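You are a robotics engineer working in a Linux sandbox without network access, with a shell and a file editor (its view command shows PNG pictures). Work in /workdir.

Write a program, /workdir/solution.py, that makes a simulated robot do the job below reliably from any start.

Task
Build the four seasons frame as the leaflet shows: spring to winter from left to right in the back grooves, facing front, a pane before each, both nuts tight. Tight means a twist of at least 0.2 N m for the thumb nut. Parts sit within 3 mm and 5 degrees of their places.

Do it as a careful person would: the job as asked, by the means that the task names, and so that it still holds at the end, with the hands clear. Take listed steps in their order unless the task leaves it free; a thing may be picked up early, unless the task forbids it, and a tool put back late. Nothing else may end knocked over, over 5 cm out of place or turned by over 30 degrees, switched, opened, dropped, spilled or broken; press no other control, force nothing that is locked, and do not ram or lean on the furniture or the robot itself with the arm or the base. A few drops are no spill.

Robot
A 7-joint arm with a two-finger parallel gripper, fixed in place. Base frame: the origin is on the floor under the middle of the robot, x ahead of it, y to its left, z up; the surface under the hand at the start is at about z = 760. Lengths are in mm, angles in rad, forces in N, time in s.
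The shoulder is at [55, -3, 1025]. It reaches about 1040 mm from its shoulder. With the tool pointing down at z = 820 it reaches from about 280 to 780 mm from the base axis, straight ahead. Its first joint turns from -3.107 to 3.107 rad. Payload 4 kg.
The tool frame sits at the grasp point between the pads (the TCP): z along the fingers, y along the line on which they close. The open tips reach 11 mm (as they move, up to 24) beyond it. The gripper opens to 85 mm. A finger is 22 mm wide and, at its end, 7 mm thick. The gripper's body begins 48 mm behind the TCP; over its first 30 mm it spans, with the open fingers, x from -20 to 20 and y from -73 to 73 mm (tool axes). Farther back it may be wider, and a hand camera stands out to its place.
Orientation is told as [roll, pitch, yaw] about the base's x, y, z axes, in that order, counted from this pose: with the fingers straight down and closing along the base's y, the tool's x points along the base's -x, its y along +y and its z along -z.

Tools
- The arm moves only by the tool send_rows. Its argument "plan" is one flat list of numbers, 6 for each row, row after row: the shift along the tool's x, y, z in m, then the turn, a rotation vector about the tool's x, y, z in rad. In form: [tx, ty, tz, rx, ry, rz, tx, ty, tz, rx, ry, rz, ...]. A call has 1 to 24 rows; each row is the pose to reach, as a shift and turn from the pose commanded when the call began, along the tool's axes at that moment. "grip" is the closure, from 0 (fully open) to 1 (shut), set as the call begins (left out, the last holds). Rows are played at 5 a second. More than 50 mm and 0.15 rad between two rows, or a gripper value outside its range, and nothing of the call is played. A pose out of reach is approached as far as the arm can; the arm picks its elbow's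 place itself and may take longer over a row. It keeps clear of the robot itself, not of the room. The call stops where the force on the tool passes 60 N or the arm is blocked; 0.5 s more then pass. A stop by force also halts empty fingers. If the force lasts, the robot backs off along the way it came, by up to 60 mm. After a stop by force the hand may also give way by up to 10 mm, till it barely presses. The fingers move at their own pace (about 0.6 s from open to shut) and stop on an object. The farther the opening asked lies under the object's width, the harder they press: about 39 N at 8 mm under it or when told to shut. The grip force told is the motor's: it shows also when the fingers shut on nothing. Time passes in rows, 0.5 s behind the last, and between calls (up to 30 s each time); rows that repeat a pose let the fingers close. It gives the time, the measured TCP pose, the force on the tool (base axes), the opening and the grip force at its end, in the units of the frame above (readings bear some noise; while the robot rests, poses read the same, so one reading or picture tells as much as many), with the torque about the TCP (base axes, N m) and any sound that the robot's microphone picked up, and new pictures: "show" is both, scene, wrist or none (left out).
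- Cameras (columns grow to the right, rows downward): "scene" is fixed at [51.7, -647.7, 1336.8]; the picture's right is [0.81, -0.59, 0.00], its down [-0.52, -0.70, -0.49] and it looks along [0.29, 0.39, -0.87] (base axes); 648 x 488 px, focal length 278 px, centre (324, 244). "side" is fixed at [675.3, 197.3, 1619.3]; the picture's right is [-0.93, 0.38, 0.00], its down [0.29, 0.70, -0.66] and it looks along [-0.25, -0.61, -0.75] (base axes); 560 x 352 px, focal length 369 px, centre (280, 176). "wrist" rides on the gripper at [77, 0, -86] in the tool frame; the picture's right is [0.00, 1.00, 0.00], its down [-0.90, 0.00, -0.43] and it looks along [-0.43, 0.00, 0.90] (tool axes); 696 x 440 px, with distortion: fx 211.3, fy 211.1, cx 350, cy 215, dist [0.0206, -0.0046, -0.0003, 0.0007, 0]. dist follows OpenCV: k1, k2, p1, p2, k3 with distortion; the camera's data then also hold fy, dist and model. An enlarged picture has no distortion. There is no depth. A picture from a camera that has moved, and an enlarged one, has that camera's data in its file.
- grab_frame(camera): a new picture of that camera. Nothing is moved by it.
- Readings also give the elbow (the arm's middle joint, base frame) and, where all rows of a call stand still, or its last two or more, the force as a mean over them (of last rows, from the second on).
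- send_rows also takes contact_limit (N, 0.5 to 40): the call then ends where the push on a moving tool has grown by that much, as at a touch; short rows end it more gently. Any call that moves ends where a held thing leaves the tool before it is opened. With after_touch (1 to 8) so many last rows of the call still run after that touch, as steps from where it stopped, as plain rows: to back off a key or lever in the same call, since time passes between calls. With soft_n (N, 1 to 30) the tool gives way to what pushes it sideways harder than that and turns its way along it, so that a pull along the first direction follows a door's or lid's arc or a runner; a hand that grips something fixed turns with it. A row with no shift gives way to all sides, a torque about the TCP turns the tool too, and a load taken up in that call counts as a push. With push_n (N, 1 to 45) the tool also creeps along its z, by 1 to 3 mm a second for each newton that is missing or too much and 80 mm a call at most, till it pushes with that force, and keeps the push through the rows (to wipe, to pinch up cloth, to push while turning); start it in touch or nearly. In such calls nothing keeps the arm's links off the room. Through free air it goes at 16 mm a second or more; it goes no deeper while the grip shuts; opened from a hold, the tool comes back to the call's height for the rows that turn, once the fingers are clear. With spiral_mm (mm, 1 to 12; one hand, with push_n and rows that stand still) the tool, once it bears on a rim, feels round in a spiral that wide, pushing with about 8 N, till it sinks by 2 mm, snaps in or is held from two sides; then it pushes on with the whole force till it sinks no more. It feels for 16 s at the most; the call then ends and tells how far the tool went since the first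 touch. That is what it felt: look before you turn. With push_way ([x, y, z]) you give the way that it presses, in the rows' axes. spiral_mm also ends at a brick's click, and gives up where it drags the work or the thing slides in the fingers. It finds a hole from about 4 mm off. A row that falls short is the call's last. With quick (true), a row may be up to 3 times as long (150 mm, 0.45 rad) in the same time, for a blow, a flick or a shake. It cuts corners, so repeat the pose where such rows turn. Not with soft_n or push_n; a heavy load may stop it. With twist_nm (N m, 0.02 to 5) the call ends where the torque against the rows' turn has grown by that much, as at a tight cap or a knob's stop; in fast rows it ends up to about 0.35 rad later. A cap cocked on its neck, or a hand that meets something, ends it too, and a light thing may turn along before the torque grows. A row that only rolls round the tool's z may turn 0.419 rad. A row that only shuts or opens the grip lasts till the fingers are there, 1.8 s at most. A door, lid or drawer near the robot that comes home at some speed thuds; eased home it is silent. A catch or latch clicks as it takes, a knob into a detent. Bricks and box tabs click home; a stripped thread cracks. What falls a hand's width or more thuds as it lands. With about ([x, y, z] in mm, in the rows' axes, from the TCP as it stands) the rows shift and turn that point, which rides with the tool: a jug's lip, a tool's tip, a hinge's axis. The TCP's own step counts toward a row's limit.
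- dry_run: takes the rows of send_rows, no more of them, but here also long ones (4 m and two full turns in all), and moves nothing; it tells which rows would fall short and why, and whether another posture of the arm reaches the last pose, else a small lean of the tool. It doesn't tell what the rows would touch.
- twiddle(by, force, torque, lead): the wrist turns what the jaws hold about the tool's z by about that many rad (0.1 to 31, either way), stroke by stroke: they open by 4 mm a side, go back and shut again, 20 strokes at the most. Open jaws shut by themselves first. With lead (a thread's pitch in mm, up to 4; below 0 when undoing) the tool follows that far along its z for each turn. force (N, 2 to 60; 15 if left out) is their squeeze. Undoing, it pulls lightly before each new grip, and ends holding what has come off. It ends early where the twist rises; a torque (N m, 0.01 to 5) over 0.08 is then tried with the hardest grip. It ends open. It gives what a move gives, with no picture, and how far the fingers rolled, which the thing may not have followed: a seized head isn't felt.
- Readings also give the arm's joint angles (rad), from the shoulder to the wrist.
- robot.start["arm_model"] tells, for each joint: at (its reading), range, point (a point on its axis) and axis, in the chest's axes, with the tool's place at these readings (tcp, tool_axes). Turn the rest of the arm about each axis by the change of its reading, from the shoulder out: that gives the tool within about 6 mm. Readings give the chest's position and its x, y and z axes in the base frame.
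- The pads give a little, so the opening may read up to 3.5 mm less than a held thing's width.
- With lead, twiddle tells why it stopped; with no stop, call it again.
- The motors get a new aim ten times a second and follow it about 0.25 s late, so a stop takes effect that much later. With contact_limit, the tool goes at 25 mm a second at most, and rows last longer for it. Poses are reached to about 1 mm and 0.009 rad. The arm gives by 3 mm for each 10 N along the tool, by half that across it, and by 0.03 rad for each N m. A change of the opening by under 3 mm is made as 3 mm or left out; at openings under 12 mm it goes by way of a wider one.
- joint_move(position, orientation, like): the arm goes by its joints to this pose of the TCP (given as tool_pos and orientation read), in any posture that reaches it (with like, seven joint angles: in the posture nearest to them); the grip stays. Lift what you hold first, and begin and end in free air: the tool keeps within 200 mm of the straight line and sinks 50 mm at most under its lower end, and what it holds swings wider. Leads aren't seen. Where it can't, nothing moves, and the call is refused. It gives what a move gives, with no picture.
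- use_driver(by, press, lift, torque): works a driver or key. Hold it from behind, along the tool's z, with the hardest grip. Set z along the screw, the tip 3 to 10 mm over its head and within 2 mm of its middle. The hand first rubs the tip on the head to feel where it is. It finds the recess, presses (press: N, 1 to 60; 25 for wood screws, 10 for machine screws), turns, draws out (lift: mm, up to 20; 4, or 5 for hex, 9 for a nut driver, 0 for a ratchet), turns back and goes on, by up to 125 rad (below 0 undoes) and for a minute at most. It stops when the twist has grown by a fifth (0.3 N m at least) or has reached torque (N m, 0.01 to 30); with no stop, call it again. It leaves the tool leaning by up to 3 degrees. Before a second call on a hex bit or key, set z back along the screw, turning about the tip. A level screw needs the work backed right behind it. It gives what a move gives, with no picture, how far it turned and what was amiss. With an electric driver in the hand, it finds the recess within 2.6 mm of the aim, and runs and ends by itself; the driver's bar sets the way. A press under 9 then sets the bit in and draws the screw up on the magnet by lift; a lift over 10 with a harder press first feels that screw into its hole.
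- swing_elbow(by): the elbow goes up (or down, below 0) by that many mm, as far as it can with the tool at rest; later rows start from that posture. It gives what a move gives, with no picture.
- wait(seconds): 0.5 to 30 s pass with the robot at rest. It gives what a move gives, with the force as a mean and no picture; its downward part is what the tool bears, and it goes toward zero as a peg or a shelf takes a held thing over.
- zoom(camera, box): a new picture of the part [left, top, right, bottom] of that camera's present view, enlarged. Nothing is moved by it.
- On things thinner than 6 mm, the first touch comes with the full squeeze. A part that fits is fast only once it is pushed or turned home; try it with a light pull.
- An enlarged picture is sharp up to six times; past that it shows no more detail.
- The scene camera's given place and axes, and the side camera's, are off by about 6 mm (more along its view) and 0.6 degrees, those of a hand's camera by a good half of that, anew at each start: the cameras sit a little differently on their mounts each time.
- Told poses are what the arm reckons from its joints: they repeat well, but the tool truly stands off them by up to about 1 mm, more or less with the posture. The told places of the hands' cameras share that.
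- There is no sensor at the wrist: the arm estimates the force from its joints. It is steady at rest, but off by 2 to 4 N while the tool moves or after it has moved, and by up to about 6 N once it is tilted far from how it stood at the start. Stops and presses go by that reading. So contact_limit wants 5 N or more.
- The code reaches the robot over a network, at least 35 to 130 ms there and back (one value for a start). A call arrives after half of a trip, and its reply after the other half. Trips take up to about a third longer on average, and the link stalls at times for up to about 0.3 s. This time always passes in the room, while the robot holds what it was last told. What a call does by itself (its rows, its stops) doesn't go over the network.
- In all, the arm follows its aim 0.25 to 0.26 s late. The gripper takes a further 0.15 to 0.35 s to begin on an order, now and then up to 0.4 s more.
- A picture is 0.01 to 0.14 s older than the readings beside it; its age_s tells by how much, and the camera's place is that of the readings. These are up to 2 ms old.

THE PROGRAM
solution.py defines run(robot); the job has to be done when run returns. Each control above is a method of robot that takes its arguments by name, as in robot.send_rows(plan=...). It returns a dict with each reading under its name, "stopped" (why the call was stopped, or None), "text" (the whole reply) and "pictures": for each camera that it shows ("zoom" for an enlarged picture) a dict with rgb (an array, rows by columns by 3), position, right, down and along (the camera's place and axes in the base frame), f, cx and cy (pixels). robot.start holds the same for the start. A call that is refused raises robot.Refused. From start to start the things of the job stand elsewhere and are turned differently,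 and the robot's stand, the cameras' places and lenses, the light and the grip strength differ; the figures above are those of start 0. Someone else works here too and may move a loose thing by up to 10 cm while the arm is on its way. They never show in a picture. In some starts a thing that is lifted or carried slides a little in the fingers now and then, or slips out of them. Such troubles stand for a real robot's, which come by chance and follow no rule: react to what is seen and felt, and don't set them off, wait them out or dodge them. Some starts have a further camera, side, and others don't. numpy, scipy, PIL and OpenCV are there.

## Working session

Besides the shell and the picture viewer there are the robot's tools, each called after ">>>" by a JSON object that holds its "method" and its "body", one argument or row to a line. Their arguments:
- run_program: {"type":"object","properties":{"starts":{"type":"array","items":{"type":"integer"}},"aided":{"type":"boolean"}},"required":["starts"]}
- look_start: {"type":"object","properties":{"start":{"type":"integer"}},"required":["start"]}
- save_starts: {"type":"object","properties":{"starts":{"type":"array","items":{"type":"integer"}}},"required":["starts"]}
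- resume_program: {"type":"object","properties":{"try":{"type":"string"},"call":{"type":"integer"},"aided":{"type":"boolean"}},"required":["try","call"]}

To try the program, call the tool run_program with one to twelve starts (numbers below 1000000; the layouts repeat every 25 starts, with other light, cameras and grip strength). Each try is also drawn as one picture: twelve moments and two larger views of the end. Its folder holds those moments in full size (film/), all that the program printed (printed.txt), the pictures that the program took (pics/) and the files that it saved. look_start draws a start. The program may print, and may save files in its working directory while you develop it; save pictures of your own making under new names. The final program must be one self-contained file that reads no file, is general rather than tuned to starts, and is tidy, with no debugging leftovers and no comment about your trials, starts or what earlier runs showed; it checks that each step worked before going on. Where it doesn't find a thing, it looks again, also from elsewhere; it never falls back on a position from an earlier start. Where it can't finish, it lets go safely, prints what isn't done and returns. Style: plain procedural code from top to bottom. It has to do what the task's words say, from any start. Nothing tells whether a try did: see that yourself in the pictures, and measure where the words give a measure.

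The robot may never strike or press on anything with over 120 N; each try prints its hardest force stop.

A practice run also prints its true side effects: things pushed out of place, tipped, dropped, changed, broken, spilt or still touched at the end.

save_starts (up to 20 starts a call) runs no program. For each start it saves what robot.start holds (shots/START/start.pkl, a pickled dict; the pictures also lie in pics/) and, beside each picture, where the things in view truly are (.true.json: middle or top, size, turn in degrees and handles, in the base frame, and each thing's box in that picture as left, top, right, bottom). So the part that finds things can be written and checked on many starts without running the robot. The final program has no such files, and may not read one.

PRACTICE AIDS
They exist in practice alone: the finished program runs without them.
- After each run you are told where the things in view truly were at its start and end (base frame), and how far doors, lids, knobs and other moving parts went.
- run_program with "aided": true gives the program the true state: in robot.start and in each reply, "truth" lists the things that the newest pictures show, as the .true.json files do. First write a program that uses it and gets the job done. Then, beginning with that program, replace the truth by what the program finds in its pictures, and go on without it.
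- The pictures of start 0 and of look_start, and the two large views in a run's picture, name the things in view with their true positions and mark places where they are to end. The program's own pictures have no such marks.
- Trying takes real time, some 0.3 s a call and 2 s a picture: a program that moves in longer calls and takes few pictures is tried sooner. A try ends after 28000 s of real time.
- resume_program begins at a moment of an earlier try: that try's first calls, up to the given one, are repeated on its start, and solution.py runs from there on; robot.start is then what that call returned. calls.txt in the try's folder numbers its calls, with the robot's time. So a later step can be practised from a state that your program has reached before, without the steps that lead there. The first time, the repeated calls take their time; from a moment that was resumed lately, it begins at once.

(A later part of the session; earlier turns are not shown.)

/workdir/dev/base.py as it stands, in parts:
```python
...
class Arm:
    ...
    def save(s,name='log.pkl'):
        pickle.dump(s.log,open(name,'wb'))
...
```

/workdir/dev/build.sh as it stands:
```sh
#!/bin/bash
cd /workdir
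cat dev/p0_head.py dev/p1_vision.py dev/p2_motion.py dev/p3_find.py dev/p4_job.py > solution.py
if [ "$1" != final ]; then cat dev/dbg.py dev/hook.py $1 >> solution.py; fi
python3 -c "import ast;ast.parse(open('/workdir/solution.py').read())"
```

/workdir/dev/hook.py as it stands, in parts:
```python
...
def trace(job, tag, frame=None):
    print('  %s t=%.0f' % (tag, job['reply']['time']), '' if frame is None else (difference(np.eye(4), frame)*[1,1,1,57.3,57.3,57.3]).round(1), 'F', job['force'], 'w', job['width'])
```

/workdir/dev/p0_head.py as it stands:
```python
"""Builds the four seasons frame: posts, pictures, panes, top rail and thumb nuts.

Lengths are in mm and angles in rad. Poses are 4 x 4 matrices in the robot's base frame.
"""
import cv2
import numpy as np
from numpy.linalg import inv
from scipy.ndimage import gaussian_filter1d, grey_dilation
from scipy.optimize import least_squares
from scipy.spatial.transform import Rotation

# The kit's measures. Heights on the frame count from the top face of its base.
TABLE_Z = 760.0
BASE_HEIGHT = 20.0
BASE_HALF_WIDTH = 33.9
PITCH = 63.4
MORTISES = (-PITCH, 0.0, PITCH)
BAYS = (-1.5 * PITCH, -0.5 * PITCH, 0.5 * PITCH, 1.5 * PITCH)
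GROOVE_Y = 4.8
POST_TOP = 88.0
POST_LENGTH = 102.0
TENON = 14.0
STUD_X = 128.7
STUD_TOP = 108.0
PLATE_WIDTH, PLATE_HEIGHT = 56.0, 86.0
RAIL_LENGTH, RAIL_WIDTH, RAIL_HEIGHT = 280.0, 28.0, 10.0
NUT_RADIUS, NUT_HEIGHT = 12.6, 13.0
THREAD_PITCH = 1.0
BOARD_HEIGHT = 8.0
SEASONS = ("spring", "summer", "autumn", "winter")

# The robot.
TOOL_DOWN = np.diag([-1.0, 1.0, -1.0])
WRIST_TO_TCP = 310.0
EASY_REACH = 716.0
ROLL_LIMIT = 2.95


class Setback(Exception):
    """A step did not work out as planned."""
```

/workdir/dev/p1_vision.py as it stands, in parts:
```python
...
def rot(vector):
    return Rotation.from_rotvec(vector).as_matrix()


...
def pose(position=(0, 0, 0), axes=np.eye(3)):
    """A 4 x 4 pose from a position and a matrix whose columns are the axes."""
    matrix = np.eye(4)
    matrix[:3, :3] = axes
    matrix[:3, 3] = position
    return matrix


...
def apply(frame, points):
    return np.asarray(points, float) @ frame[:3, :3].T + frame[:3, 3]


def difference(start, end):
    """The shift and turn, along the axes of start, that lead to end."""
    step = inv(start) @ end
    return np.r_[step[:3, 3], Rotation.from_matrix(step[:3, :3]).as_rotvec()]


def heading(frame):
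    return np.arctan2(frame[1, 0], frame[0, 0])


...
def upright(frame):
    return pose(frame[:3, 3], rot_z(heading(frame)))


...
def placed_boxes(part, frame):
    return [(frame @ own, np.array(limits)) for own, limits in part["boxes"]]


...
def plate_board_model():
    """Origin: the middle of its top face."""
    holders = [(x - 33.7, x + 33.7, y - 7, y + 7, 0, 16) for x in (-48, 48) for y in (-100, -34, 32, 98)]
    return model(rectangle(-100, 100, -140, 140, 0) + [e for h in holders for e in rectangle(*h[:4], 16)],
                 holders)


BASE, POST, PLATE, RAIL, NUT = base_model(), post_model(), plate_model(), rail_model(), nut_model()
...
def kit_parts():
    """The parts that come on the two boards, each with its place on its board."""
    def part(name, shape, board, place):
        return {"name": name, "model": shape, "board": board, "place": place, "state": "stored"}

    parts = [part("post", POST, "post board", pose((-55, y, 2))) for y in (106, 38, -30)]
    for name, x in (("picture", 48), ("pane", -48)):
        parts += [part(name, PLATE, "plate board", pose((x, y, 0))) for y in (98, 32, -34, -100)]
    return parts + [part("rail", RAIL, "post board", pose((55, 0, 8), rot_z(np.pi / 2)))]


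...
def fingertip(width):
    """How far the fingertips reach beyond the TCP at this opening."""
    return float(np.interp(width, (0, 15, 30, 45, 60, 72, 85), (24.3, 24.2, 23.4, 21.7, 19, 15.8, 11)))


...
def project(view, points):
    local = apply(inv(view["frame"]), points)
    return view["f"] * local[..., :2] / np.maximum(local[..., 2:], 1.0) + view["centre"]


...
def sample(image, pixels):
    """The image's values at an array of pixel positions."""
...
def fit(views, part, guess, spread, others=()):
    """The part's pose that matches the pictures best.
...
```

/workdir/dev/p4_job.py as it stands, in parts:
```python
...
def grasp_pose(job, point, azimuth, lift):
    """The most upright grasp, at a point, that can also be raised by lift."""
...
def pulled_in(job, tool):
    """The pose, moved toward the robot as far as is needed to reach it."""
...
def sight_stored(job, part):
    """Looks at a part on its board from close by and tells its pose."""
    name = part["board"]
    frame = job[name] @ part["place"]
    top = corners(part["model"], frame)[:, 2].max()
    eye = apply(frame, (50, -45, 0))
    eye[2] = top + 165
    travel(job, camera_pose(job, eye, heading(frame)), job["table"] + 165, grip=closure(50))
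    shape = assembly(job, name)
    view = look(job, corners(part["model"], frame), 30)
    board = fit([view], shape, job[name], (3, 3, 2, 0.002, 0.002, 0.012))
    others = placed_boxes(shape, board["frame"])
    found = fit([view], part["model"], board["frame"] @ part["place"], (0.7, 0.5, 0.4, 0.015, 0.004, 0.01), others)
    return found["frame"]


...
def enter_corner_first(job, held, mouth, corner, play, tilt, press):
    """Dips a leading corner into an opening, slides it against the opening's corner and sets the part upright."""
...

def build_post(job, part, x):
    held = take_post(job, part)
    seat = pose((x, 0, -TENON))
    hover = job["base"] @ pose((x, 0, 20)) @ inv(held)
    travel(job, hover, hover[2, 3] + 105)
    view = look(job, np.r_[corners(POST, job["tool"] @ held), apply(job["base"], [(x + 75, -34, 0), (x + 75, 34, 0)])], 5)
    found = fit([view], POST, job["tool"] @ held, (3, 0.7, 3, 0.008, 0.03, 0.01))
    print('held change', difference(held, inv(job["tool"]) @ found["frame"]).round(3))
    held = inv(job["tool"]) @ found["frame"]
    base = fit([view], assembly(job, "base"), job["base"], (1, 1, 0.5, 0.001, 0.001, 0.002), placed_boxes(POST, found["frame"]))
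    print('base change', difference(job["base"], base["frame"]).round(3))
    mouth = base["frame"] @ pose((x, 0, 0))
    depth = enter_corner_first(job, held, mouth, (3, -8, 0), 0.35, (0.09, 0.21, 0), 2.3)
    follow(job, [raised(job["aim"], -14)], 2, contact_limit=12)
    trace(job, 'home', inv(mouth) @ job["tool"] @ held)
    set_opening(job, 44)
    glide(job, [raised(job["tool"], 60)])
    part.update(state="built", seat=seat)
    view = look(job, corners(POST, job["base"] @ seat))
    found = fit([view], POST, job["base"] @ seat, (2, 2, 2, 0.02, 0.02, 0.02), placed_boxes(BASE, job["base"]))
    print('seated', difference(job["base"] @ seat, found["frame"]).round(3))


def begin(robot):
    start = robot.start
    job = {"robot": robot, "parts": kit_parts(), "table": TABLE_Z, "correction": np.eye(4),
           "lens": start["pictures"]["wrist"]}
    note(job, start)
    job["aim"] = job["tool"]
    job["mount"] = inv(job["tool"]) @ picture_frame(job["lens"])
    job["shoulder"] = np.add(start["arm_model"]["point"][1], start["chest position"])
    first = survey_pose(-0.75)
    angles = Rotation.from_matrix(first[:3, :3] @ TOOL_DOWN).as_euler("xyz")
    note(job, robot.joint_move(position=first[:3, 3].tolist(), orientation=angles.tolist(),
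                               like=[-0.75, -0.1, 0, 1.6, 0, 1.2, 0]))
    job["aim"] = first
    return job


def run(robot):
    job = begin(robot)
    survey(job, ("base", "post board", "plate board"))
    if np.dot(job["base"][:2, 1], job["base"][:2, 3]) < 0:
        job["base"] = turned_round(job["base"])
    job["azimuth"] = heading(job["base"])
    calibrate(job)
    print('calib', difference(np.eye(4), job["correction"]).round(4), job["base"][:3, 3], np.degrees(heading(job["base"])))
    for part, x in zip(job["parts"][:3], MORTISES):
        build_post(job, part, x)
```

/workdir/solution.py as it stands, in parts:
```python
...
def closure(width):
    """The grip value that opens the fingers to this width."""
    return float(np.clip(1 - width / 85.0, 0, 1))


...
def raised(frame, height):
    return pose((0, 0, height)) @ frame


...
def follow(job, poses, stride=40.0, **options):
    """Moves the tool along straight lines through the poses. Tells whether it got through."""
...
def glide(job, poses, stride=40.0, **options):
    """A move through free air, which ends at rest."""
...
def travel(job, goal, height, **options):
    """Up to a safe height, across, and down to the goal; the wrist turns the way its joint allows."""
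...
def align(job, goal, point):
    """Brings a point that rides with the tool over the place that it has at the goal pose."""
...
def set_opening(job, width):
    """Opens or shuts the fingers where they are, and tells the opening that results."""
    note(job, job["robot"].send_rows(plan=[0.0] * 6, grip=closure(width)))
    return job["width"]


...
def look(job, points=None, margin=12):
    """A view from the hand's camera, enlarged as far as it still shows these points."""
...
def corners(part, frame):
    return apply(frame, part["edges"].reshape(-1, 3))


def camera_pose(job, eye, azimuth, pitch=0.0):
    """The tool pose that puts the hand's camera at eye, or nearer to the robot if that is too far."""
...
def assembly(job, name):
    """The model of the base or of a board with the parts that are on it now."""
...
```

```bash
cd /workdir && cat runs/009_start2/printed.txt | cut -c1-220; ls runs/009_start2; ls runs
```

```text
  fit001 find_assembly q=0.70 n=141 [ 464.9 -295.7  777.4] yaw 44.9 lean 0.3 d [ 3.7 -1.7 -2.6  0.1  0.3  0.9]
  fit002 find_assembly q=0.70 n=141 [ 464.9 -295.7  777.4] yaw -135.1 lean 0.3 d [-3.7  1.7 -2.6 -0.1 -0.3  0.9]
  fit003 find_assembly q=0.15 n=194 [ 257.  -518.8  766.1] yaw 40.6 lean 0.2 d [-4.4 -1.7 -1.9 -0.  -0.2  0.6]
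  fit004 find_assembly q=0.49 n=179 [ 257.6 -518.8  766.2] yaw -139.4 lean 0.2 d [ 3.8  2.  -1.8 -0.1 -0.2  0.6]
  fit005 find_assembly q=0.51 n=278 [654.6 -77.8 764. ] yaw 47.7 lean 0.5 d [ 6.5 -0.8 -4.  -0.   0.5 -0.3]
  fit006 find_assembly q=0.56 n=277 [656.1 -79.  763.9] yaw -132.3 lean 0.5 d [-6.5  2.8 -4.1 -0.  -0.5 -0.3]
  fit007 calibrate q=0.70 n=152 [ 465.7 -294.2  779.3] yaw -134.9 lean 0.3 d [-1.6 -0.6  1.9  0.  -0.3  0.1]
  fit008 calibrate q=0.65 n=82 [ 470.6 -297.6  779.1] yaw -134.9 lean 0.2 d [-2.7  5.3  1.7  0.2 -0.1  0.2]
  fit009 calibrate q=0.67 n=163 [ 466.  -293.9  780. ] yaw -134.8 lean 0.2 d [-2.  -0.5  2.7  0.1 -0.2  0.3]
  fit010 calibrate q=0.71 n=82 [ 469.  -288.4  779.3] yaw -134.9 lean 0.4 d [-8.1 -2.3  2.  -0.4  0.   0.1]
  fit011 calibrate q=0.65 n=87 [ 473.1 -289.   779.2] yaw -134.8 lean 0.3 d [-10.6   0.9   1.9  -0.2   0.3   0.3]
  fit012 calibrate q=0.70 n=88 [ 468.1 -287.7  778.2] yaw -135.1 lean 0.5 d [-8.  -3.5  0.8 -0.5  0.   0. ]
  fit013 calibrate q=0.68 n=90 [ 469.5 -288.   779.6] yaw -134.8 lean 0.5 d [-8.7 -2.3  2.2 -0.4  0.1  0.3]
calib [-1.9025 -2.2321 -1.3239 -0.0011 -0.0079 -0.0023] [ 470.34980059 -292.68000207  779.57385295] -134.99547345499096
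  fit014 sight_stored q=0.61 n=112 [ 263.6 -515.4  766.9] yaw -139.5 lean 0.1 d [-6.7  1.4  0.6 -0.1 -0.  -0. ]
  fit015 sight_stored q=0.65 n=64 [ 374.5 -560.3  768.8] yaw -139.5 lean 0.0 d [-0.1  0.2  0.1  0.1  0.1 -0. ]
  fit016 build_post q=0.74 n=55 [ 515.6 -247.3  798.3] yaw -134.9 lean 0.2 d [-0.7 -0.2 -0.2  0.1  0.2  0. ]
held change [-0.656 -0.203 -0.178  0.002  0.003  0.   ]
  fit017 build_post q=0.78 n=30 [ 470.2 -292.7  779.4] yaw -135.0 lean 0.0 d [ 0.1 -0.1 -0.1  0.  -0.  -0. ]
base change [ 0.142 -0.091 -0.145  0.    -0.    -0.   ]
  aligned t=46 [ 1.3 -6.3  2.9  5.3 11.9 -0.3] F [-1.7  0.3  0.5] w 24.1
  dipped t=47 [ 1.6 -5.4 -1.8  5.4 11.9 -0.3] F [-0.9  0.   2.9] w 24.1
  slid t=49 [ 4.  -8.2 -2.1  5.8 12.3 -0.3] F [ 3.1 -0.3  0.4] w 24.1
  upright t=51 [ 4.7 -8.4 -5.1 -0.2 -0.5  0.2] F [-2.  -2.6  0.5] w 24.1
  home t=53 [ -0.1  -0.3 -14.4   0.   -0.2   0.2] F [-3.1  1.6 10.3] w 24.1
  fit018 build_post q=0.77 n=76 [ 514.7 -247.6  765.1] yaw -134.9 lean 0.0 d [ 0.2 -0.5 -0.5 -0.   0.   0.1]
seated [ 0.192 -0.546 -0.478 -0.     0.001  0.002]
  fit019 sight_stored q=0.60 n=117 [ 263.4 -515.6  766.9] yaw -139.4 lean 0.1 d [-6.4  1.3  0.7 -0.1 -0.1  0. ]
  fit020 sight_stored q=0.60 n=64 [ 330.  -508.6  768.9] yaw -139.4 lean 0.0 d [-0.1  0.1  0.1  0.1  0.1 -0. ]
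  fit021 build_post q=0.66 n=53 [ 470.9 -291.9  799. ] yaw -135.2 lean 0.3 d [-0.7 -0.2 -0.3  0.4  0.2 -0. ]
held change [-0.65  -0.203 -0.264  0.006  0.003 -0.   ]
  fit022 build_post q=0.77 n=30 [ 469.7 -292.7  779.4] yaw -134.9 lean 0.0 d [ 0.5 -0.5 -0.2  0.   0.   0.1]
base change [ 0.485 -0.484 -0.214  0.     0.     0.001]
  aligned t=70 [ 1.2 -6.7  3.5  5.1 12.2 -0.2] F [-0.9 -0.9  0.5] w 24.1
  dipped t=71 [ 1.3 -6.4 -2.1  5.1 12.  -0.2] F [-1.7  0.6  2.1] w 24.1
  slid t=73 [ 2.2 -8.2 -1.8  5.8 12.6 -0.1] F [ 3.6 -0.1 -0.3] w 24.1
  upright t=75 [ 4.5 -8.2 -5.9  0.1 -0.1 -0.2] F [-3.4 -2.3  0. ] w 24.1
  home t=77 [ -0.4   0.2 -14.7   0.2   0.2  -0.3] F [-1.8  0.7 10.8] w 24.1
  fit023 build_post q=0.73 n=76 [ 469.3 -292.7  765.2] yaw -135.1 lean 0.1 d [ 0.7 -0.7 -0.3 -0.   0.1 -0.1]
seated [ 0.741 -0.677 -0.339 -0.     0.001 -0.002]
  fit024 sight_stored q=0.64 n=76 [ 263.6 -515.6  766.9] yaw -139.4 lean 0.0 d [-6.6  1.5  0.6 -0.  -0.   0. ]
  fit025 sight_stored q=0.65 n=64 [ 286. -457.  769.] yaw -139.4 lean 0.0 d [-0.1  0.   0.1  0.   0.1 -0. ]
  fit026 build_post q=0.70 n=54 [ 425.7 -337.6  798. ] yaw -135.0 lean 0.1 d [-0.5 -0.5 -1.2 -0.1 -0.1  0. ]
held change [-0.503 -0.524 -1.197 -0.001 -0.001  0.001]
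  fit027 build_post q=0.76 n=45 [ 469.6 -292.8  779.2] yaw -134.9 lean 0.0 d [ 0.6 -0.4 -0.4 -0.   0.   0.1]
base change [ 0.634 -0.449 -0.354 -0.     0.     0.001]
  aligned t=93 [ 1.3 -6.3  2.8  5.1 12.1 -0.2] F [-1.1 -0.8  0.4] w 24.1
  dipped t=94 [ 1.3 -6.2 -2.1  5.1 12.1 -0.2] F [-1.  -0.6  0.8] w 24.1
  slid t=96 [ 3.4 -8.8 -2.1  5.7 12.5 -0.1] F [ 4.  -1.3 -0.7] w 24.1
  upright t=98 [ 4.2 -8.7 -5.6 -0.2 -0.5 -0.2] F [-2.3 -2.4  1.5] w 24.1
  home t=100 [ -0.8  -0.2 -15.   -0.2  -0.    0.1] F [-4.6  1.9  9.6] w 24.1
  fit028 build_post q=0.75 n=76 [ 425.3 -337.7  765. ] yaw -134.8 lean 0.1 d [ 0.4 -0.  -0.6 -0.   0.1  0.2]
seated [ 0.356 -0.03  -0.571 -0.001  0.002  0.003]
calls.txt
film
film.png
fit001.pkl
fit001_0.jpg
fit002.pkl
fit002_0.jpg
fit003.pkl
fit003_0.jpg
fit004.pkl
fit004_0.jpg
fit005.pkl
fit005_0.jpg
fit006.pkl
fit006_0.jpg
fit007.pkl
fit007_0.jpg
fit008.pkl
fit008_0.jpg
fit009.pkl
fit009_0.jpg
fit010.pkl
fit010_0.jpg
fit011.pkl
fit011_0.jpg
fit012.pkl
fit012_0.jpg
fit013.pkl
fit013_0.jpg
fit014.pkl
fit014_0.jpg
fit015.pkl
fit015_0.jpg
fit016.pkl
fit016_0.jpg
fit017.pkl
fit017_0.jpg
fit018.pkl
fit018_0.jpg
fit019.pkl
fit019_0.jpg
fit020.pkl
fit020_0.jpg
fit021.pkl
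fit021_0.jpg
fit022.pkl
fit022_0.jpg
fit023.pkl
fit023_0.jpg
fit024.pkl
fit024_0.jpg
fit025.pkl
fit025_0.jpg
fit026.pkl
fit026_0.jpg
fit027.pkl
fit027_0.jpg
fit028.pkl
fit028_0.jpg
pics
printed.txt
solution.py
003_start2
004_start3
005_start2
006_start2
007_start2
008_start2
009_start2
```

View /workdir/runs/009_start2/film.png

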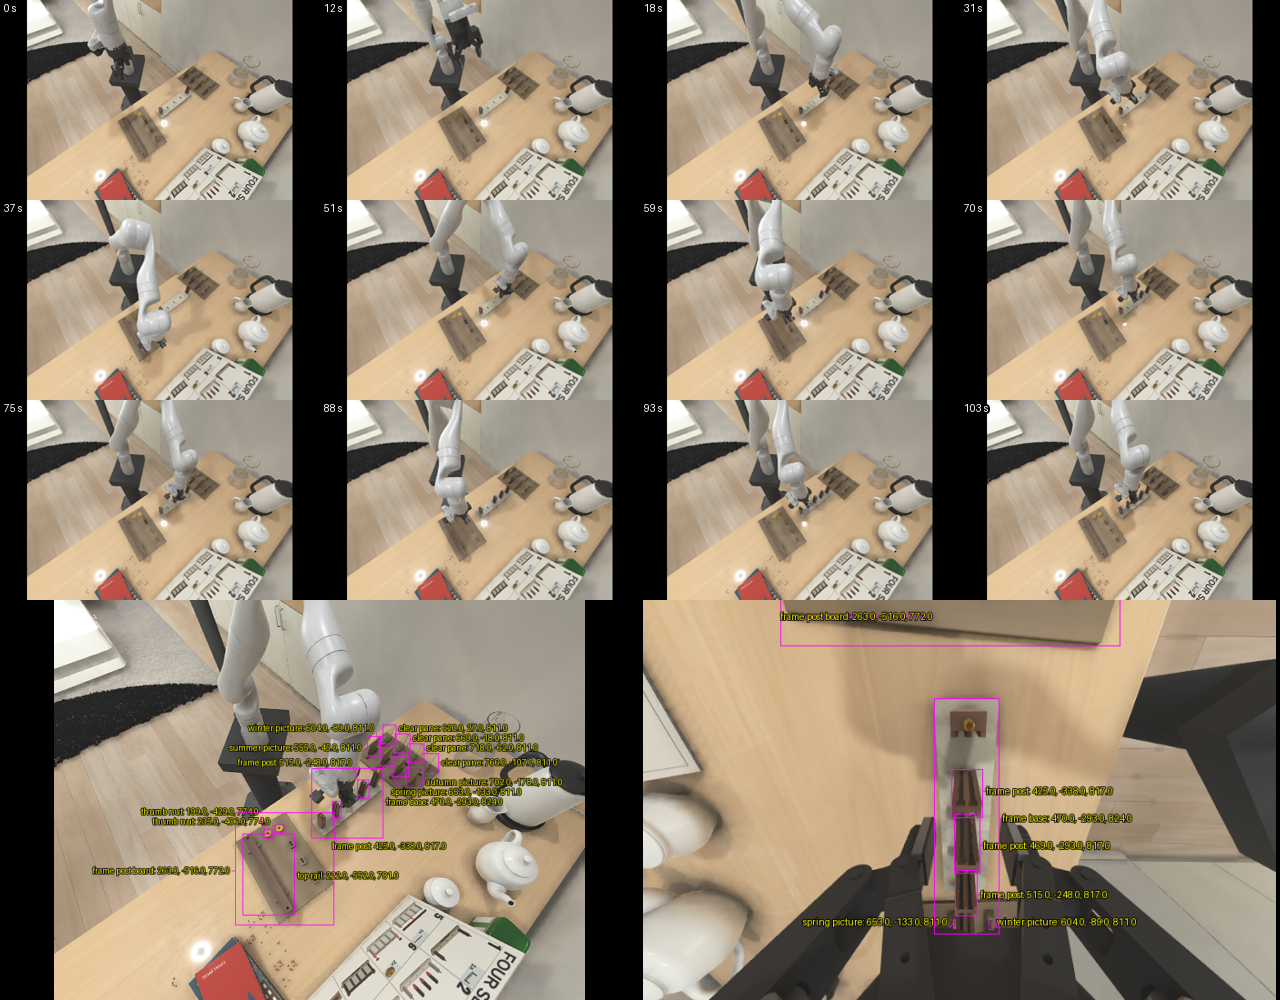

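```bash
cd /workdir && cat dev/mont.py; python3 - <<'E'
from PIL import Image
ims=[Image.open(f'runs/009_start2/fit{n:03d}_0.jpg') for n in (5,6)]
W=sum(i.width for i in ims);H=ims[0].height
o=Image.new('RGB',(W,H));x=0
for i in ims:o.paste(i,(x,0));x+=i.width
o.save('/tmp/a.png')
E
python3 -c "
import json
d=json.load(open('/workdir/shots/2/pics/000_scene.true.json'));print(json.dumps(d)[:3000])"; ls shots/2 shots/2/pics
```

```text
import sys,glob
from PIL import Image
def mont(fs,out='/tmp/a.png',cols=3,scale=1):
    ims=[Image.open(f) if isinstance(f,str) else Image.fromarray(f) for f in fs]
    if scale!=1: ims=[i.resize((int(i.width*scale),int(i.height*scale)),Image.LANCZOS) for i in ims]
    W=max(i.width for i in ims);H=max(i.height for i in ims)
    rows=(len(ims)+cols-1)//cols
    o=Image.new('RGB',(W*min(cols,len(ims)),H*rows))
    for i,im in enumerate(ims): o.paste(im,((i%cols)*W,(i//cols)*H))
    o.save(out)
if __name__=='__main__':
    run=glob.glob('/workdir/runs/%s_*'%sys.argv[1])[0]
    idx=[]
    for a in sys.argv[2].split(','):
        if '-' in a: l,h=a.split('-'); idx+=list(range(int(l),int(h)+1))
        else: idx.append(int(a))
    fs=[f for i in idx for f in sorted(glob.glob(run+'/pics/%03d_*.png'%i))]
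    mont(fs,sys.argv[3] if len(sys.argv)>3 else '/tmp/a.png',int(sys.argv[4]) if len(sys.argv)>4 else 3,float(sys.argv[5]) if len(sys.argv)>5 else 1)
{"time_s": 0.0, "things": [{"name": "frame post", "centre": [286.0, -457.0, 821.0], "size": [14.0, 24.0, 102.0], "yaw": -139.0, "tilt": 0, "foot_top_z": [770.0, 872.0], "box": [281, 282, 294, 302]}, {"name": "frame post", "centre": [330.0, -509.0, 821.0], "size": [14.0, 24.0, 102.0], "yaw": -139.0, "tilt": 0, "foot_top_z": [770.0, 872.0], "box": [295, 305, 308, 323]}, {"name": "frame post", "centre": [374.0, -561.0, 821.0], "size": [14.0, 24.0, 102.0], "yaw": -139.0, "tilt": 0, "foot_top_z": [770.0, 872.0], "box": [311, 329, 323, 346]}, {"name": "spring picture", "centre": [653.0, -133.0, 811.0], "size": [56.0, 3.0, 86.0], "yaw": -132.0, "tilt": 0, "foot_top_z": [768.0, 854.0], "box": [412, 191, 432, 215]}, {"name": "clear pane", "centre": [620.0, 27.0, 811.0], "size": [56.0, 3.0, 86.0], "yaw": -132.0, "tilt": 0, "foot_top_z": [768.0, 854.0], "box": [401, 152, 417, 175]}, {"name": "summer picture", "centre": [555.0, -45.0, 811.0], "size": [56.0, 3.0, 86.0], "yaw": -132.0, "tilt": 0, "foot_top_z": [768.0, 854.0], "box": [382, 166, 398, 190]}, {"name": "clear pane", "centre": [669.0, -18.0, 811.0], "size": [56.0, 3.0, 86.0], "yaw": -132.0, "tilt": 0, "foot_top_z": [768.0, 854.0], "box": [416, 163, 434, 186]}, {"name": "autumn picture", "centre": [702.0, -178.0, 811.0], "size": [56.0, 3.0, 86.0], "yaw": -132.0, "tilt": 0, "foot_top_z": [768.0, 854.0], "box": [429, 204, 450, 228]}, {"name": "clear pane", "centre": [718.0, -62.0, 811.0], "size": [56.0, 3.0, 86.0], "yaw": -132.0, "tilt": 0, "foot_top_z": [768.0, 854.0], "box": [431, 175, 451, 198]}, {"name": "winter picture", "centre": [604.0, -89.0, 811.0], "size": [56.0, 3.0, 86.0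], "yaw": -132.0, "tilt": 0, "foot_top_z": [768.0, 854.0], "box": [397, 179, 414, 202]}, {"name": "clear pane", "centre": [766.0, -107.0, 811.0], "size": [56.0, 3.0, 86.0], "yaw": -132.0, "tilt": 0, "foot_top_z": [768.0, 854.0], "box": [448, 187, 469, 211]}, {"name": "top rail", "centre": [222.0, -552.0, 781.0], "size": [280.0, 28.0, 10.0], "yaw": -49.0, "tilt": 0, "foot_top_z": [776.0, 786.0], "box": [231, 285, 293, 384]}, {"name": "thumb nut", "centre": [235.0, -406.0, 774.0], "size": [26.0, 24.0, 13.0], "yaw": -17.0, "tilt": 0, "foot_top_z": [768.0, 781.0], "box": [270, 274, 280, 284]}, {"name": "thumb nut", "centre": [199.0, -429.0, 774.0], "size": [26.0, 24.0, 13.0], "yaw": -139.0, "tilt": 0, "foot_top_z": [768.0, 781.0], "box": [256, 280, 266, 290]}, {"name": "frame post board", "centre": [263.0, -516.0, 772.0], "size": [200.0, 300.0, 24.0], "yaw": -139.0, "tilt": 0, "foot_top_z": [760.0, 784.0], "box": [221, 259, 341, 396]}, {"name": "frame base", "centre": [470.0, -293.0, 824.0], "size": [290.0, 68.0, 128.0], "yaw": -135.0, "tilt": 0, "foot_top_z": [760.0, 888.0], "box": [315, 206, 401, 290]}]}
shots/2:
pics
start.pkl

shots/2/pics:
000_scene.json
000_scene.png
000_scene.true.json
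000_side.json
000_side.png
000_side.true.json
000_wrist.json
000_wrist.png
000_wrist.true.json
```

View /tmp/a.png

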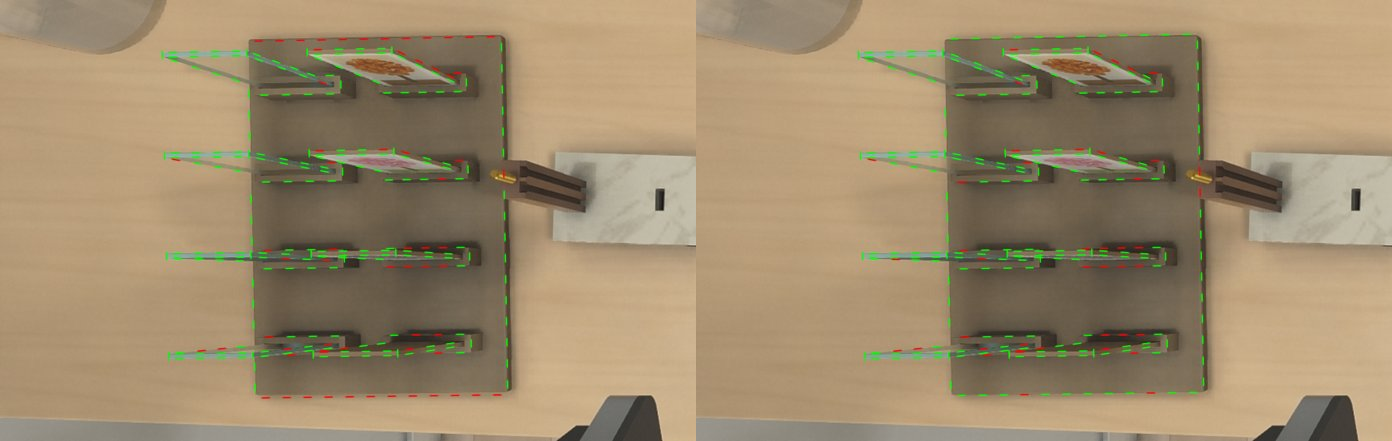

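```bash
cd /workdir && head -30 runs/009_start2/calls.txt | cut -c1-150; tail -3 runs/009_start2/calls.txt | cut -c1-150; ls runs/009_start2/pics | head; nproc; free -g | head -2
```

```text
1 6.9 s joint_move
2 8.3 s send_rows
3 8.3 s zoom
4 9.5 s zoom
5 10.9 s zoom
6 12.1 s zoom
7 14.4 s send_rows
8 14.5 s zoom
9 17.6 s send_rows
10 17.6 s zoom
11 20.9 s send_rows
12 20.9 s zoom
13 24.4 s send_rows
14 24.5 s zoom
15 26.8 s send_rows
16 26.8 s zoom
17 29.3 s send_rows
18 29.3 s zoom
19 31.1 s send_rows
20 31.2 s zoom
21 34.0 s send_rows
22 34.0 s zoom
23 35.6 s send_rows
24 37.0 s send_rows
25 38.6 s send_rows
26 39.8 s send_rows
27 41.3 s send_rows
28 44.6 s send_rows
29 44.7 s zoom
30 46.0 s send_rows
69 101.9 s send_rows
70 103.1 s send_rows
71 103.2 s zoom
000_scene.json
000_scene.png
000_side.json
000_side.png
000_wrist.json
000_wrist.png
004_zoom.json
004_zoom.png
005_zoom.json
005_zoom.png
2
               total        used        free      shared  buff/cache   available
Mem:               3           0           3           0           0           3
```

```bash
cd /workdir && python3 - <<'E'
import json,glob,numpy as np
for s in range(25):
    T={}
    for f in glob.glob(f'shots/{s}/pics/*.true.json'):
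        for t in json.load(open(f))['things']:
            T[(t['name'],tuple(t['centre']))]=t
    base=[t for t in T.values() if t['name']=='frame base'][0]
    pb=[t for t in T.values() if t['name']=='frame post board']
    nuts=[t for t in T.values() if t['name']=='thumb nut']
    pan=[t for t in T.values() if t['name']=='clear pane']
    out=f"{s:2d} base {base['centre'][:2]} "
    if pb:
        b=pb[0];a=np.radians(b['yaw']);R=np.array([[np.cos(a),-np.sin(a)],[np.sin(a),np.cos(a)]])
        out+=f"pb {b['centre'][:2]} {b['yaw']} nuts "+' '.join(str((R.T@(np.array(n['centre'][:2])-b['centre'][:2])).round().tolist())+f"z{n['centre'][2]:.0f}t{n['tilt']}" for n in nuts)
    out+=' far %.0f'%max(np.hypot(*p['centre'][:2]) for p in pan) if pan else ''
    print(out)
E
```

```text
 0 base [470.0, -435.0] pb [252.0, -656.0] -126.0 nuts [-105.0, -99.0]z771t49 [-33.0, -84.0]z774t0 far 813
 1 base [364.0, -470.0] pb [145.0, -690.0] -129.0 nuts [-70.0, -108.0]z774t0 [-7.0, -107.0]z774t0 far 752
 2 base [470.0, -293.0] pb [263.0, -516.0] -139.0 nuts [-51.0, -101.0]z774t0 [-9.0, -108.0]z774t0 far 773Traceback (most recent call last):
  File "<stdin>", line 7, in <module>
IndexError: list index out of range
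```

```bash
cd /workdir
python3 - <<'E'
import re
p='dev/p4_job.py'
s=open(p).read()
i=s.index('def begin(robot)')
new='''def take_plate(job, part):
    frame = sight_stored(job, part)
    top = apply(frame, (0, 0, PLATE_HEIGHT))
    grasp = grasp_pose(job, top, heading(frame), 20)
    grasp = raised(grasp, -PLATE_GRIP + 6 * abs(grasp[2, 0])) @ pose((0, 0, -fingertip(0)))
    glide(job, [pulled_in(job, raised(grasp, 50)), raised(grasp, 22)], grip=closure(20))
    align(job, raised(grasp, 20), (0, 0, fingertip(0)))
    if not follow(job, [raised(job["aim"], -20)] * 2, 12):
        raise Setback("blocked")
    held = inv(job["tool"]) @ frame
    trace(job, 'before grip', held)
    width = set_opening(job, 0)
    trace(job, 'gripped', inv(job["tool"]) @ frame)
    held = inv(job["tool"]) @ frame
    held = pose((held[0, 3], 0, held[2, 3]), rot([0, np.arctan2(held[0, 2], held[2, 2]), 0]) @ np.diag([1, 1, 1]))
    follow(job, [raised(job["aim"], 20)], 8)
    trace(job, 'lifted')
    glide(job, [pulled_in(job, raised(job["aim"], 125))])
    return held


def build_plate(job, part, x, y):
    held = take_plate(job, part)
    seat = pose((x, y, 0))
    mouth = job["base"] @ pose((x, y, POST_TOP))
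    hover = raised(mouth, 28) @ inv(held)
    travel(job, hover, hover[2, 3] + 15)
    view = look(job, corners(PLATE, job["tool"] @ held), 5)
    found = fit([view], PLATE, job["tool"] @ held, (2, 0.3, 2, 0.008, 0.03, 0.01))
    print('held change', difference(held, inv(job["tool"]) @ found["frame"]).round(3))
    print('truth', truth_in(job, part, job['tool'] @ held))
    view = look(job, apply(mouth, [(-45, -34, -88), (75, 34, -88), (75, 0, 20), (-45, 0, 0)]), 5)
    base = fit([view], assembly(job, "base"), job["base"], (1, 1, 0.5, 0.001, 0.001, 0.002), placed_boxes(PLATE, job["tool"] @ held))
    print('base change', difference(job["base"], base["frame"]).round(3))
    mouth = base["frame"] @ pose((x, y, POST_TOP))
    side = -1
    depth = enter_corner_first(job, held, mouth, (side * PLATE_WIDTH / 2, 0, 0), 0.7, (0, side * 0.11, 0), 3.5)
    lowest = apply(job["tool"], [(dx, 0, fingertip(0)) for dx in (-11, 11)])[:, 2].min()
    if part["name"] == "pane":
        sink = lowest - (job["base"][2, 3] + PLATE_HEIGHT + 1.5)
    else:
        sink = PLATE_HEIGHT - depth + 4
    follow(job, [raised(job["aim"], -sink)], 5, contact_limit=10)
    trace(job, 'home', inv(base["frame"] @ seat) @ job["tool"] @ held)
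    set_opening(job, 16)
    glide(job, [raised(job["tool"], 50)])
    part.update(state="built", seat=seat)
    travel(job, camera_pose(job, apply(job["base"], (x + 30, -70, 250)), job["azimuth"]), 0)
    view = look(job, corners(PLATE, job["base"] @ seat))
    found = fit([view], PLATE, job["base"] @ seat, (1, 1, 5, 0.01, 0.01, 0.01), placed_boxes(assembly(job, "base"), job["base"]))
    print('seated', difference(job["base"] @ seat, found["frame"]).round(3))


def read_seasons(job):
    board = job["plate board"]
    travel(job, camera_pose(job, apply(board, (48, -170, 330)), heading(board)), job["table"] + 200)
    shape = assembly(job, "plate board")
    view = look(job, corners(shape, board))
    board = job["plate board"] = upright(fit([view], shape, board, (6, 6, 3, 0.002, 0.002, 0.012))["frame"])
    pictures = [p for p in job["parts"] if p["name"] == "picture"]
    view = look(job, np.concatenate([corners(PLATE, board @ p["place"]) for p in pictures]))
    grid = np.stack(np.broadcast_arrays(np.arange(-30, 30, 0.25), -1.5, np.arange(90, 0, -0.25)[:, None]), axis=-1)
    faces = [sample(view["rgb"], project(view, apply(board @ p["place"], grid))) for p in pictures]
    cv2.imwrite('faces.png', np.hstack(faces)[..., ::-1])
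    for p, season in zip(pictures, ("summer", "winter", "spring", "autumn")):
        p["season"] = season


def build(job):
    for part, x in zip(job["parts"][:3], MORTISES):
        if part["state"] == "stored":
            build_post(job, part, x)
            checkpoint(job)
    if "season" not in job["parts"][3]:
        read_seasons(job)
        checkpoint(job)
    for season, x in zip(SEASONS, BAYS):
        part = next(p for p in job["parts"] if p.get("season") == season)
        if part["state"] == "stored":
            build_plate(job, part, x, GROOVE_Y)
            checkpoint(job)
    for part, x in zip(job["parts"][7:11], BAYS[::-1]):
        if part["state"] == "stored":
            build_plate(job, part, x, -GROOVE_Y)
            checkpoint(job)


'''
s=s[:i]+new+s[i:]
s=s.replace('''    for part, x in zip(job["parts"][:3], MORTISES):
        build_post(job, part, x)
''','''    checkpoint(job)
    build(job)
''') if s.rstrip().endswith('build_post(job, part, x)') else s
s=s.replace('''    board = fit([view], shape, job[name], (3, 3, 2, 0.002, 0.002, 0.012))
''','''    board = fit([view], shape, job[name], (4, 4, 2, 0.002, 0.002, 0.012))
    job[name] = upright(board["frame"])
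''')
s=s.replace('''    held = pose((held[0, 3], 0, held[2, 3]), rot([0, np.arctan2(held[0, 2], held[2, 2]), 0]) @ np.diag([1, 1, 1]))
''','''    held = pose((held[0, 3], 0, held[2, 3]), rot([0, np.arctan2(-held[2, 0], held[0, 0]), 0]) @ np.diag([1, -1, -1]))
''')
open(p,'w').write(s)
p='dev/p1_vision.py'
s=open(p).read()
s=s.replace('for y in (98, 32, -34, -100)]','for y in (-100, -34, 32, 98)]')
open(p,'w').write(s)
p='dev/p0_head.py'
s=open(p).read()
s=s.replace('RAIL_LENGTH,','PLATE_GRIP = 14.0\nRAIL_LENGTH,',1)
open(p,'w').write(s)
E
cat >> dev/hook.py <<'E'
class Counted:
    def __init__(self, robot, n=0):
        self._r = robot; self.n = n; self.start = robot.start; self.Refused = robot.Refused; self.last = robot.start
    def __getattr__(self, name):
        f = getattr(self._r, name)
        def g(**k):
            self.n += 1
            self.last = f(**k)
            return self.last
        return g
def checkpoint(job):
    n = job['robot'].n
    lens = dict(job['lens'], rgb=job['lens']['rgb'].shape)
    pickle.dump(dict({k: v for k, v in job.items() if k not in ('robot', 'reply')}, lens=lens, n=n, fits=_n[0]), open('state_%d.pkl' % n, 'wb'))
    print('== checkpoint call', n, 't', job['reply']['time'], ''.join(p['state'][0] for p in job['parts']))
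def truth_in(job, part, frame):
    T = job['robot'].last.get('truth')
    if not T: return None
    T = T['things'] if isinstance(T, dict) else T
    c = apply(frame, part['model']['boxes'][-1][1].mean(1) if part['model']['boxes'] else (0, 0, -6.5))
    if part['name'] == 'post': c = apply(frame, (0, 0, 51))
    t = min(T, key=lambda t: np.linalg.norm(np.array(t['centre']) - c))
    return t['name'], (frame[:3, :3].T @ (np.array(t['centre']) - c)).round(1), t['yaw'], t['tilt']
_run = run
def run(robot):
    if 'RESUME' in globals():
        import base64
        job = pickle.loads(base64.b64decode(RESUME))
        job['robot'] = Counted(robot, job['n']); _n[0] = job['fits']
        job['lens']['rgb'] = np.zeros(job['lens']['rgb'], np.uint8)
        job['reply'] = robot.start
        return globals().get('experiment', build)(job)
    return _run(Counted(robot))
E
cat > dev/resume.py <<'E'
import sys,glob,base64,subprocess,os
run=glob.glob('/workdir/runs/%s_*'%sys.argv[1])[0]
subprocess.run(['bash','/workdir/dev/build.sh']+sys.argv[3:],check=True)
d=open(run+'/state_%s.pkl'%sys.argv[2],'rb').read()
open('/workdir/solution.py','a').write('\nRESUME = %r\n'%base64.b64encode(d))
print(os.path.basename(run),sys.argv[2])
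E
tail -22 dev/p4_job.py; bash dev/build.sh
```

```text
    note(job, start)
    job["aim"] = job["tool"]
    job["mount"] = inv(job["tool"]) @ picture_frame(job["lens"])
    job["shoulder"] = np.add(start["arm_model"]["point"][1], start["chest position"])
    first = survey_pose(-0.75)
    angles = Rotation.from_matrix(first[:3, :3] @ TOOL_DOWN).as_euler("xyz")
    note(job, robot.joint_move(position=first[:3, 3].tolist(), orientation=angles.tolist(),
                               like=[-0.75, -0.1, 0, 1.6, 0, 1.2, 0]))
    job["aim"] = first
    return job


def run(robot):
    job = begin(robot)
    survey(job, ("base", "post board", "plate board"))
    if np.dot(job["base"][:2, 1], job["base"][:2, 3]) < 0:
        job["base"] = turned_round(job["base"])
    job["azimuth"] = heading(job["base"])
    calibrate(job)
    print('calib', difference(np.eye(4), job["correction"]).round(4), job["base"][:3, 3], np.degrees(heading(job["base"])))
    checkpoint(job)
    build(job)
```

>>> {"method": "run_program", "body": {
  "starts": [2],
  "aided": true
}}

```text
start 2: the program ran to its end; ended at 331 s after 251 calls; force stops 0; side effects: none; picture: runs/010_start2/film.png
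truly, at the start (base frame, mm): frame post middle [286.0, -457.0, 821.0], turned -139.0 degrees; frame post middle [330.0, -509.0, 821.0], turned -139.0 degrees; frame post middle [374.0, -561.0, 821.0], turned -139.0 degrees; spring picture middle [653.0, -133.0, 811.0], turned -132.0 degrees; clear pane middle [620.0, 27.0, 811.0], turned -132.0 degrees; summer picture middle [555.0, -45.0, 811.0], turned -132.0 degrees; clear pane middle [669.0, -18.0, 811.0], turned -132.0 degrees; autumn picture middle [702.0, -178.0, 811.0], turned -132.0 degrees; clear pane middle [718.0, -62.0, 811.0], turned -132.0 degrees; winter picture middle [604.0, -89.0, 811.0], turned -132.0 degrees; clear pane middle [766.0, -107.0, 811.0], turned -132.0 degrees; top rail middle [222.0, -552.0, 781.0], turned -49.0 degrees; thumb nut middle [235.0, -406.0, 774.0], turned -17.0 degrees; thumb nut middle [199.0, -429.0, 774.0], turned -139.0 degrees; frame post board middle [263.0, -516.0, 772.0], turned -139.0 degrees; frame base middle [470.0, -293.0, 824.0], turned -135.0 degrees
truly, at the end (base frame, mm): frame post middle [425.0, -338.0, 817.0], turned -135.0 degrees; frame post middle [469.0, -297.0, 818.0], turned -135.0 degrees; frame post middle [533.0, -232.0, 821.0], turned -135.0 degrees; spring picture middle [505.0, -271.0, 847.0], turned 88.0 degrees; clear pane middle [399.0, -358.0, 823.0], turned -135.0 degrees; summer picture middle [508.0, -342.0, 774.0], turned -135.0 degrees; clear pane middle [371.0, -206.0, 761.0], turned -176.0 degrees; autumn picture middle [479.0, -433.0, 761.0], turned -17.0 degrees; clear pane middle [492.0, -271.0, 823.0], turned -138.0 degrees; winter picture middle [407.0, -364.0, 823.0], turned -135.0 degrees; clear pane middle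 [504.0, -254.0, 857.0], turned -178.0 degrees; top rail middle [222.0, -552.0, 781.0], turned -49.0 degrees; thumb nut middle [235.0, -406.0, 774.0], turned -17.0 degrees; thumb nut middle [199.0, -429.0, 774.0], turned -139.0 degrees; frame base middle [470.0, -293.0, 824.0], turned -135.0 degrees; picture board middle [661.0, -76.0, 772.0], turned -132.0 degrees
062 build_plate q=0.48 n=47 [ 489.3 -265.7  896.5] yaw -135.2 lean 0.3 d [-0.6 -0.2  0.2  0.  -0.1  0. ]
held change [-0.561 -0.219  0.162  0.    -0.002  0.001]
truth ('clear pane', array([-0. , -0.2,  0.7]), -135.0, 0)
  fit063 build_plate q=0.25 n=158 [ 469.9 -292.8  779.7] yaw -135.0 lean 0.0 d [ 0.3 -0.3 -0.2 -0.  -0.   0. ]
base change [ 0.304 -0.256 -0.177 -0.    -0.     0.   ]
  aligned t=294 [-26.6   0.    2.8  -0.1  -6.4  -0. ] F [-1.1  0.4 -0.7] w 2.8
  dipped t=295 [-26.1   0.4  -4.3  -0.1  -6.5  -0. ] F [-1.7 -0.2  0.4] w 2.8
  slid t=297 [-29.8   0.2  -3.7  -0.1  -6.5  -0. ] F [ 0.2 -0.8  0.2] w 2.8
  upright t=298 [-27.5   0.6  -7.2  -0.1   0.   -0. ] F [-1.4 -0.2  1. ] w 2.8
  home t=302 [ 1.6  1.3 17.5  0.1 -0.  -0.2] F [-2.1 -1.1  4.8] w 2.8
  fit064 build_plate q=0.68 n=36 [ 490.1 -268.3  786. ] yaw -133.4 lean 0.9 d [ 0.4  1.5  6.1 -0.8 -0.3  1.6]
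seated [ 0.427  1.46   6.106 -0.014 -0.005  0.028]
== checkpoint call 231 t 306.3 bbbbbbbbbbss
  fit065 sight_stored q=0.63 n=93 [661.1 -75.  767.1] yaw -132.4 lean 0.2 d [-0.5  0.  -0.4 -0.2 -0.   0.1]
  fit066 sight_stored q=0.73 n=33 [ 766.  -105.6  766.7] yaw -132.5 lean 0.2 d [-0.1  0.1 -0.1  0.  -0.  -0.1]
  before grip t=314 [ 10.1   1.   96.  179.2   0.4 -12.7] F [-1.9 -0.5  0.6] w 19.9
  gripped t=315 [ 10.    0.8  96.1 179.3   0.4 -12.7] F [-1.9  -0.49  0.66] w 2.8
  lifted t=316  F [-1.  -1.8  0.7] w 2.8
  fit067 build_plate q=0.54 n=49 [ 533.3 -221.8  895.4] yaw -135.3 lean 0.2 d [ 0.2 -0.2  0.7  0.  -0.2 -0.1]
held change [ 0.163 -0.245  0.683  0.    -0.003 -0.001]
truth ('clear pane', array([ 0.5, -0.1,  1.3]), -135.0, 0)
  fit068 build_plate q=0.23 n=161 [ 470.2 -293.1  779.9] yaw -134.9 lean 0.1 d [ 0.4  0.2 -0.  -0.1 -0.   0.2]
base change [ 0.372  0.18  -0.039 -0.001 -0.     0.003]
  aligned t=321 [-27.    0.1   3.2   0.3  -6.2  -0.3] F [-1.8  0.8  0.3] w 2.8
  dipped t=323 [-26.9   0.3  -1.3   0.2  -6.2  -0.3] F [-1.5  0.5  4.9] w 2.8
  slid t=324 [-29.   -0.   -1.8  -0.1  -6.4   0.1] F [-2.4 -1.9  4.1] w 2.8
  upright t=326 [-29.3   0.1  -1.2   0.1   0.5   0.1] F [-3.2 -0.2  9.6] w 2.8
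  [327 s] stopped in row 3: the force on the tool changed by as much as was asked; the commanded pose now lies on the ro
  home t=327 [-1.3 -0.5 86.6 -0.   0.6  0.2] F [-1.3  0.5  1.6] w 2.8
  fit069 build_plate q=0.24 n=35 [ 534.9 -222.9  788.6] yaw -134.7 lean 0.5 d [ 0.   1.   8.7 -0.5 -0.1  0.3]
seated [ 0.005  0.984  8.664 -0.008 -0.002  0.005]
== checkpoint call 251 t 331.1 bbbbbbbbbbbs
```

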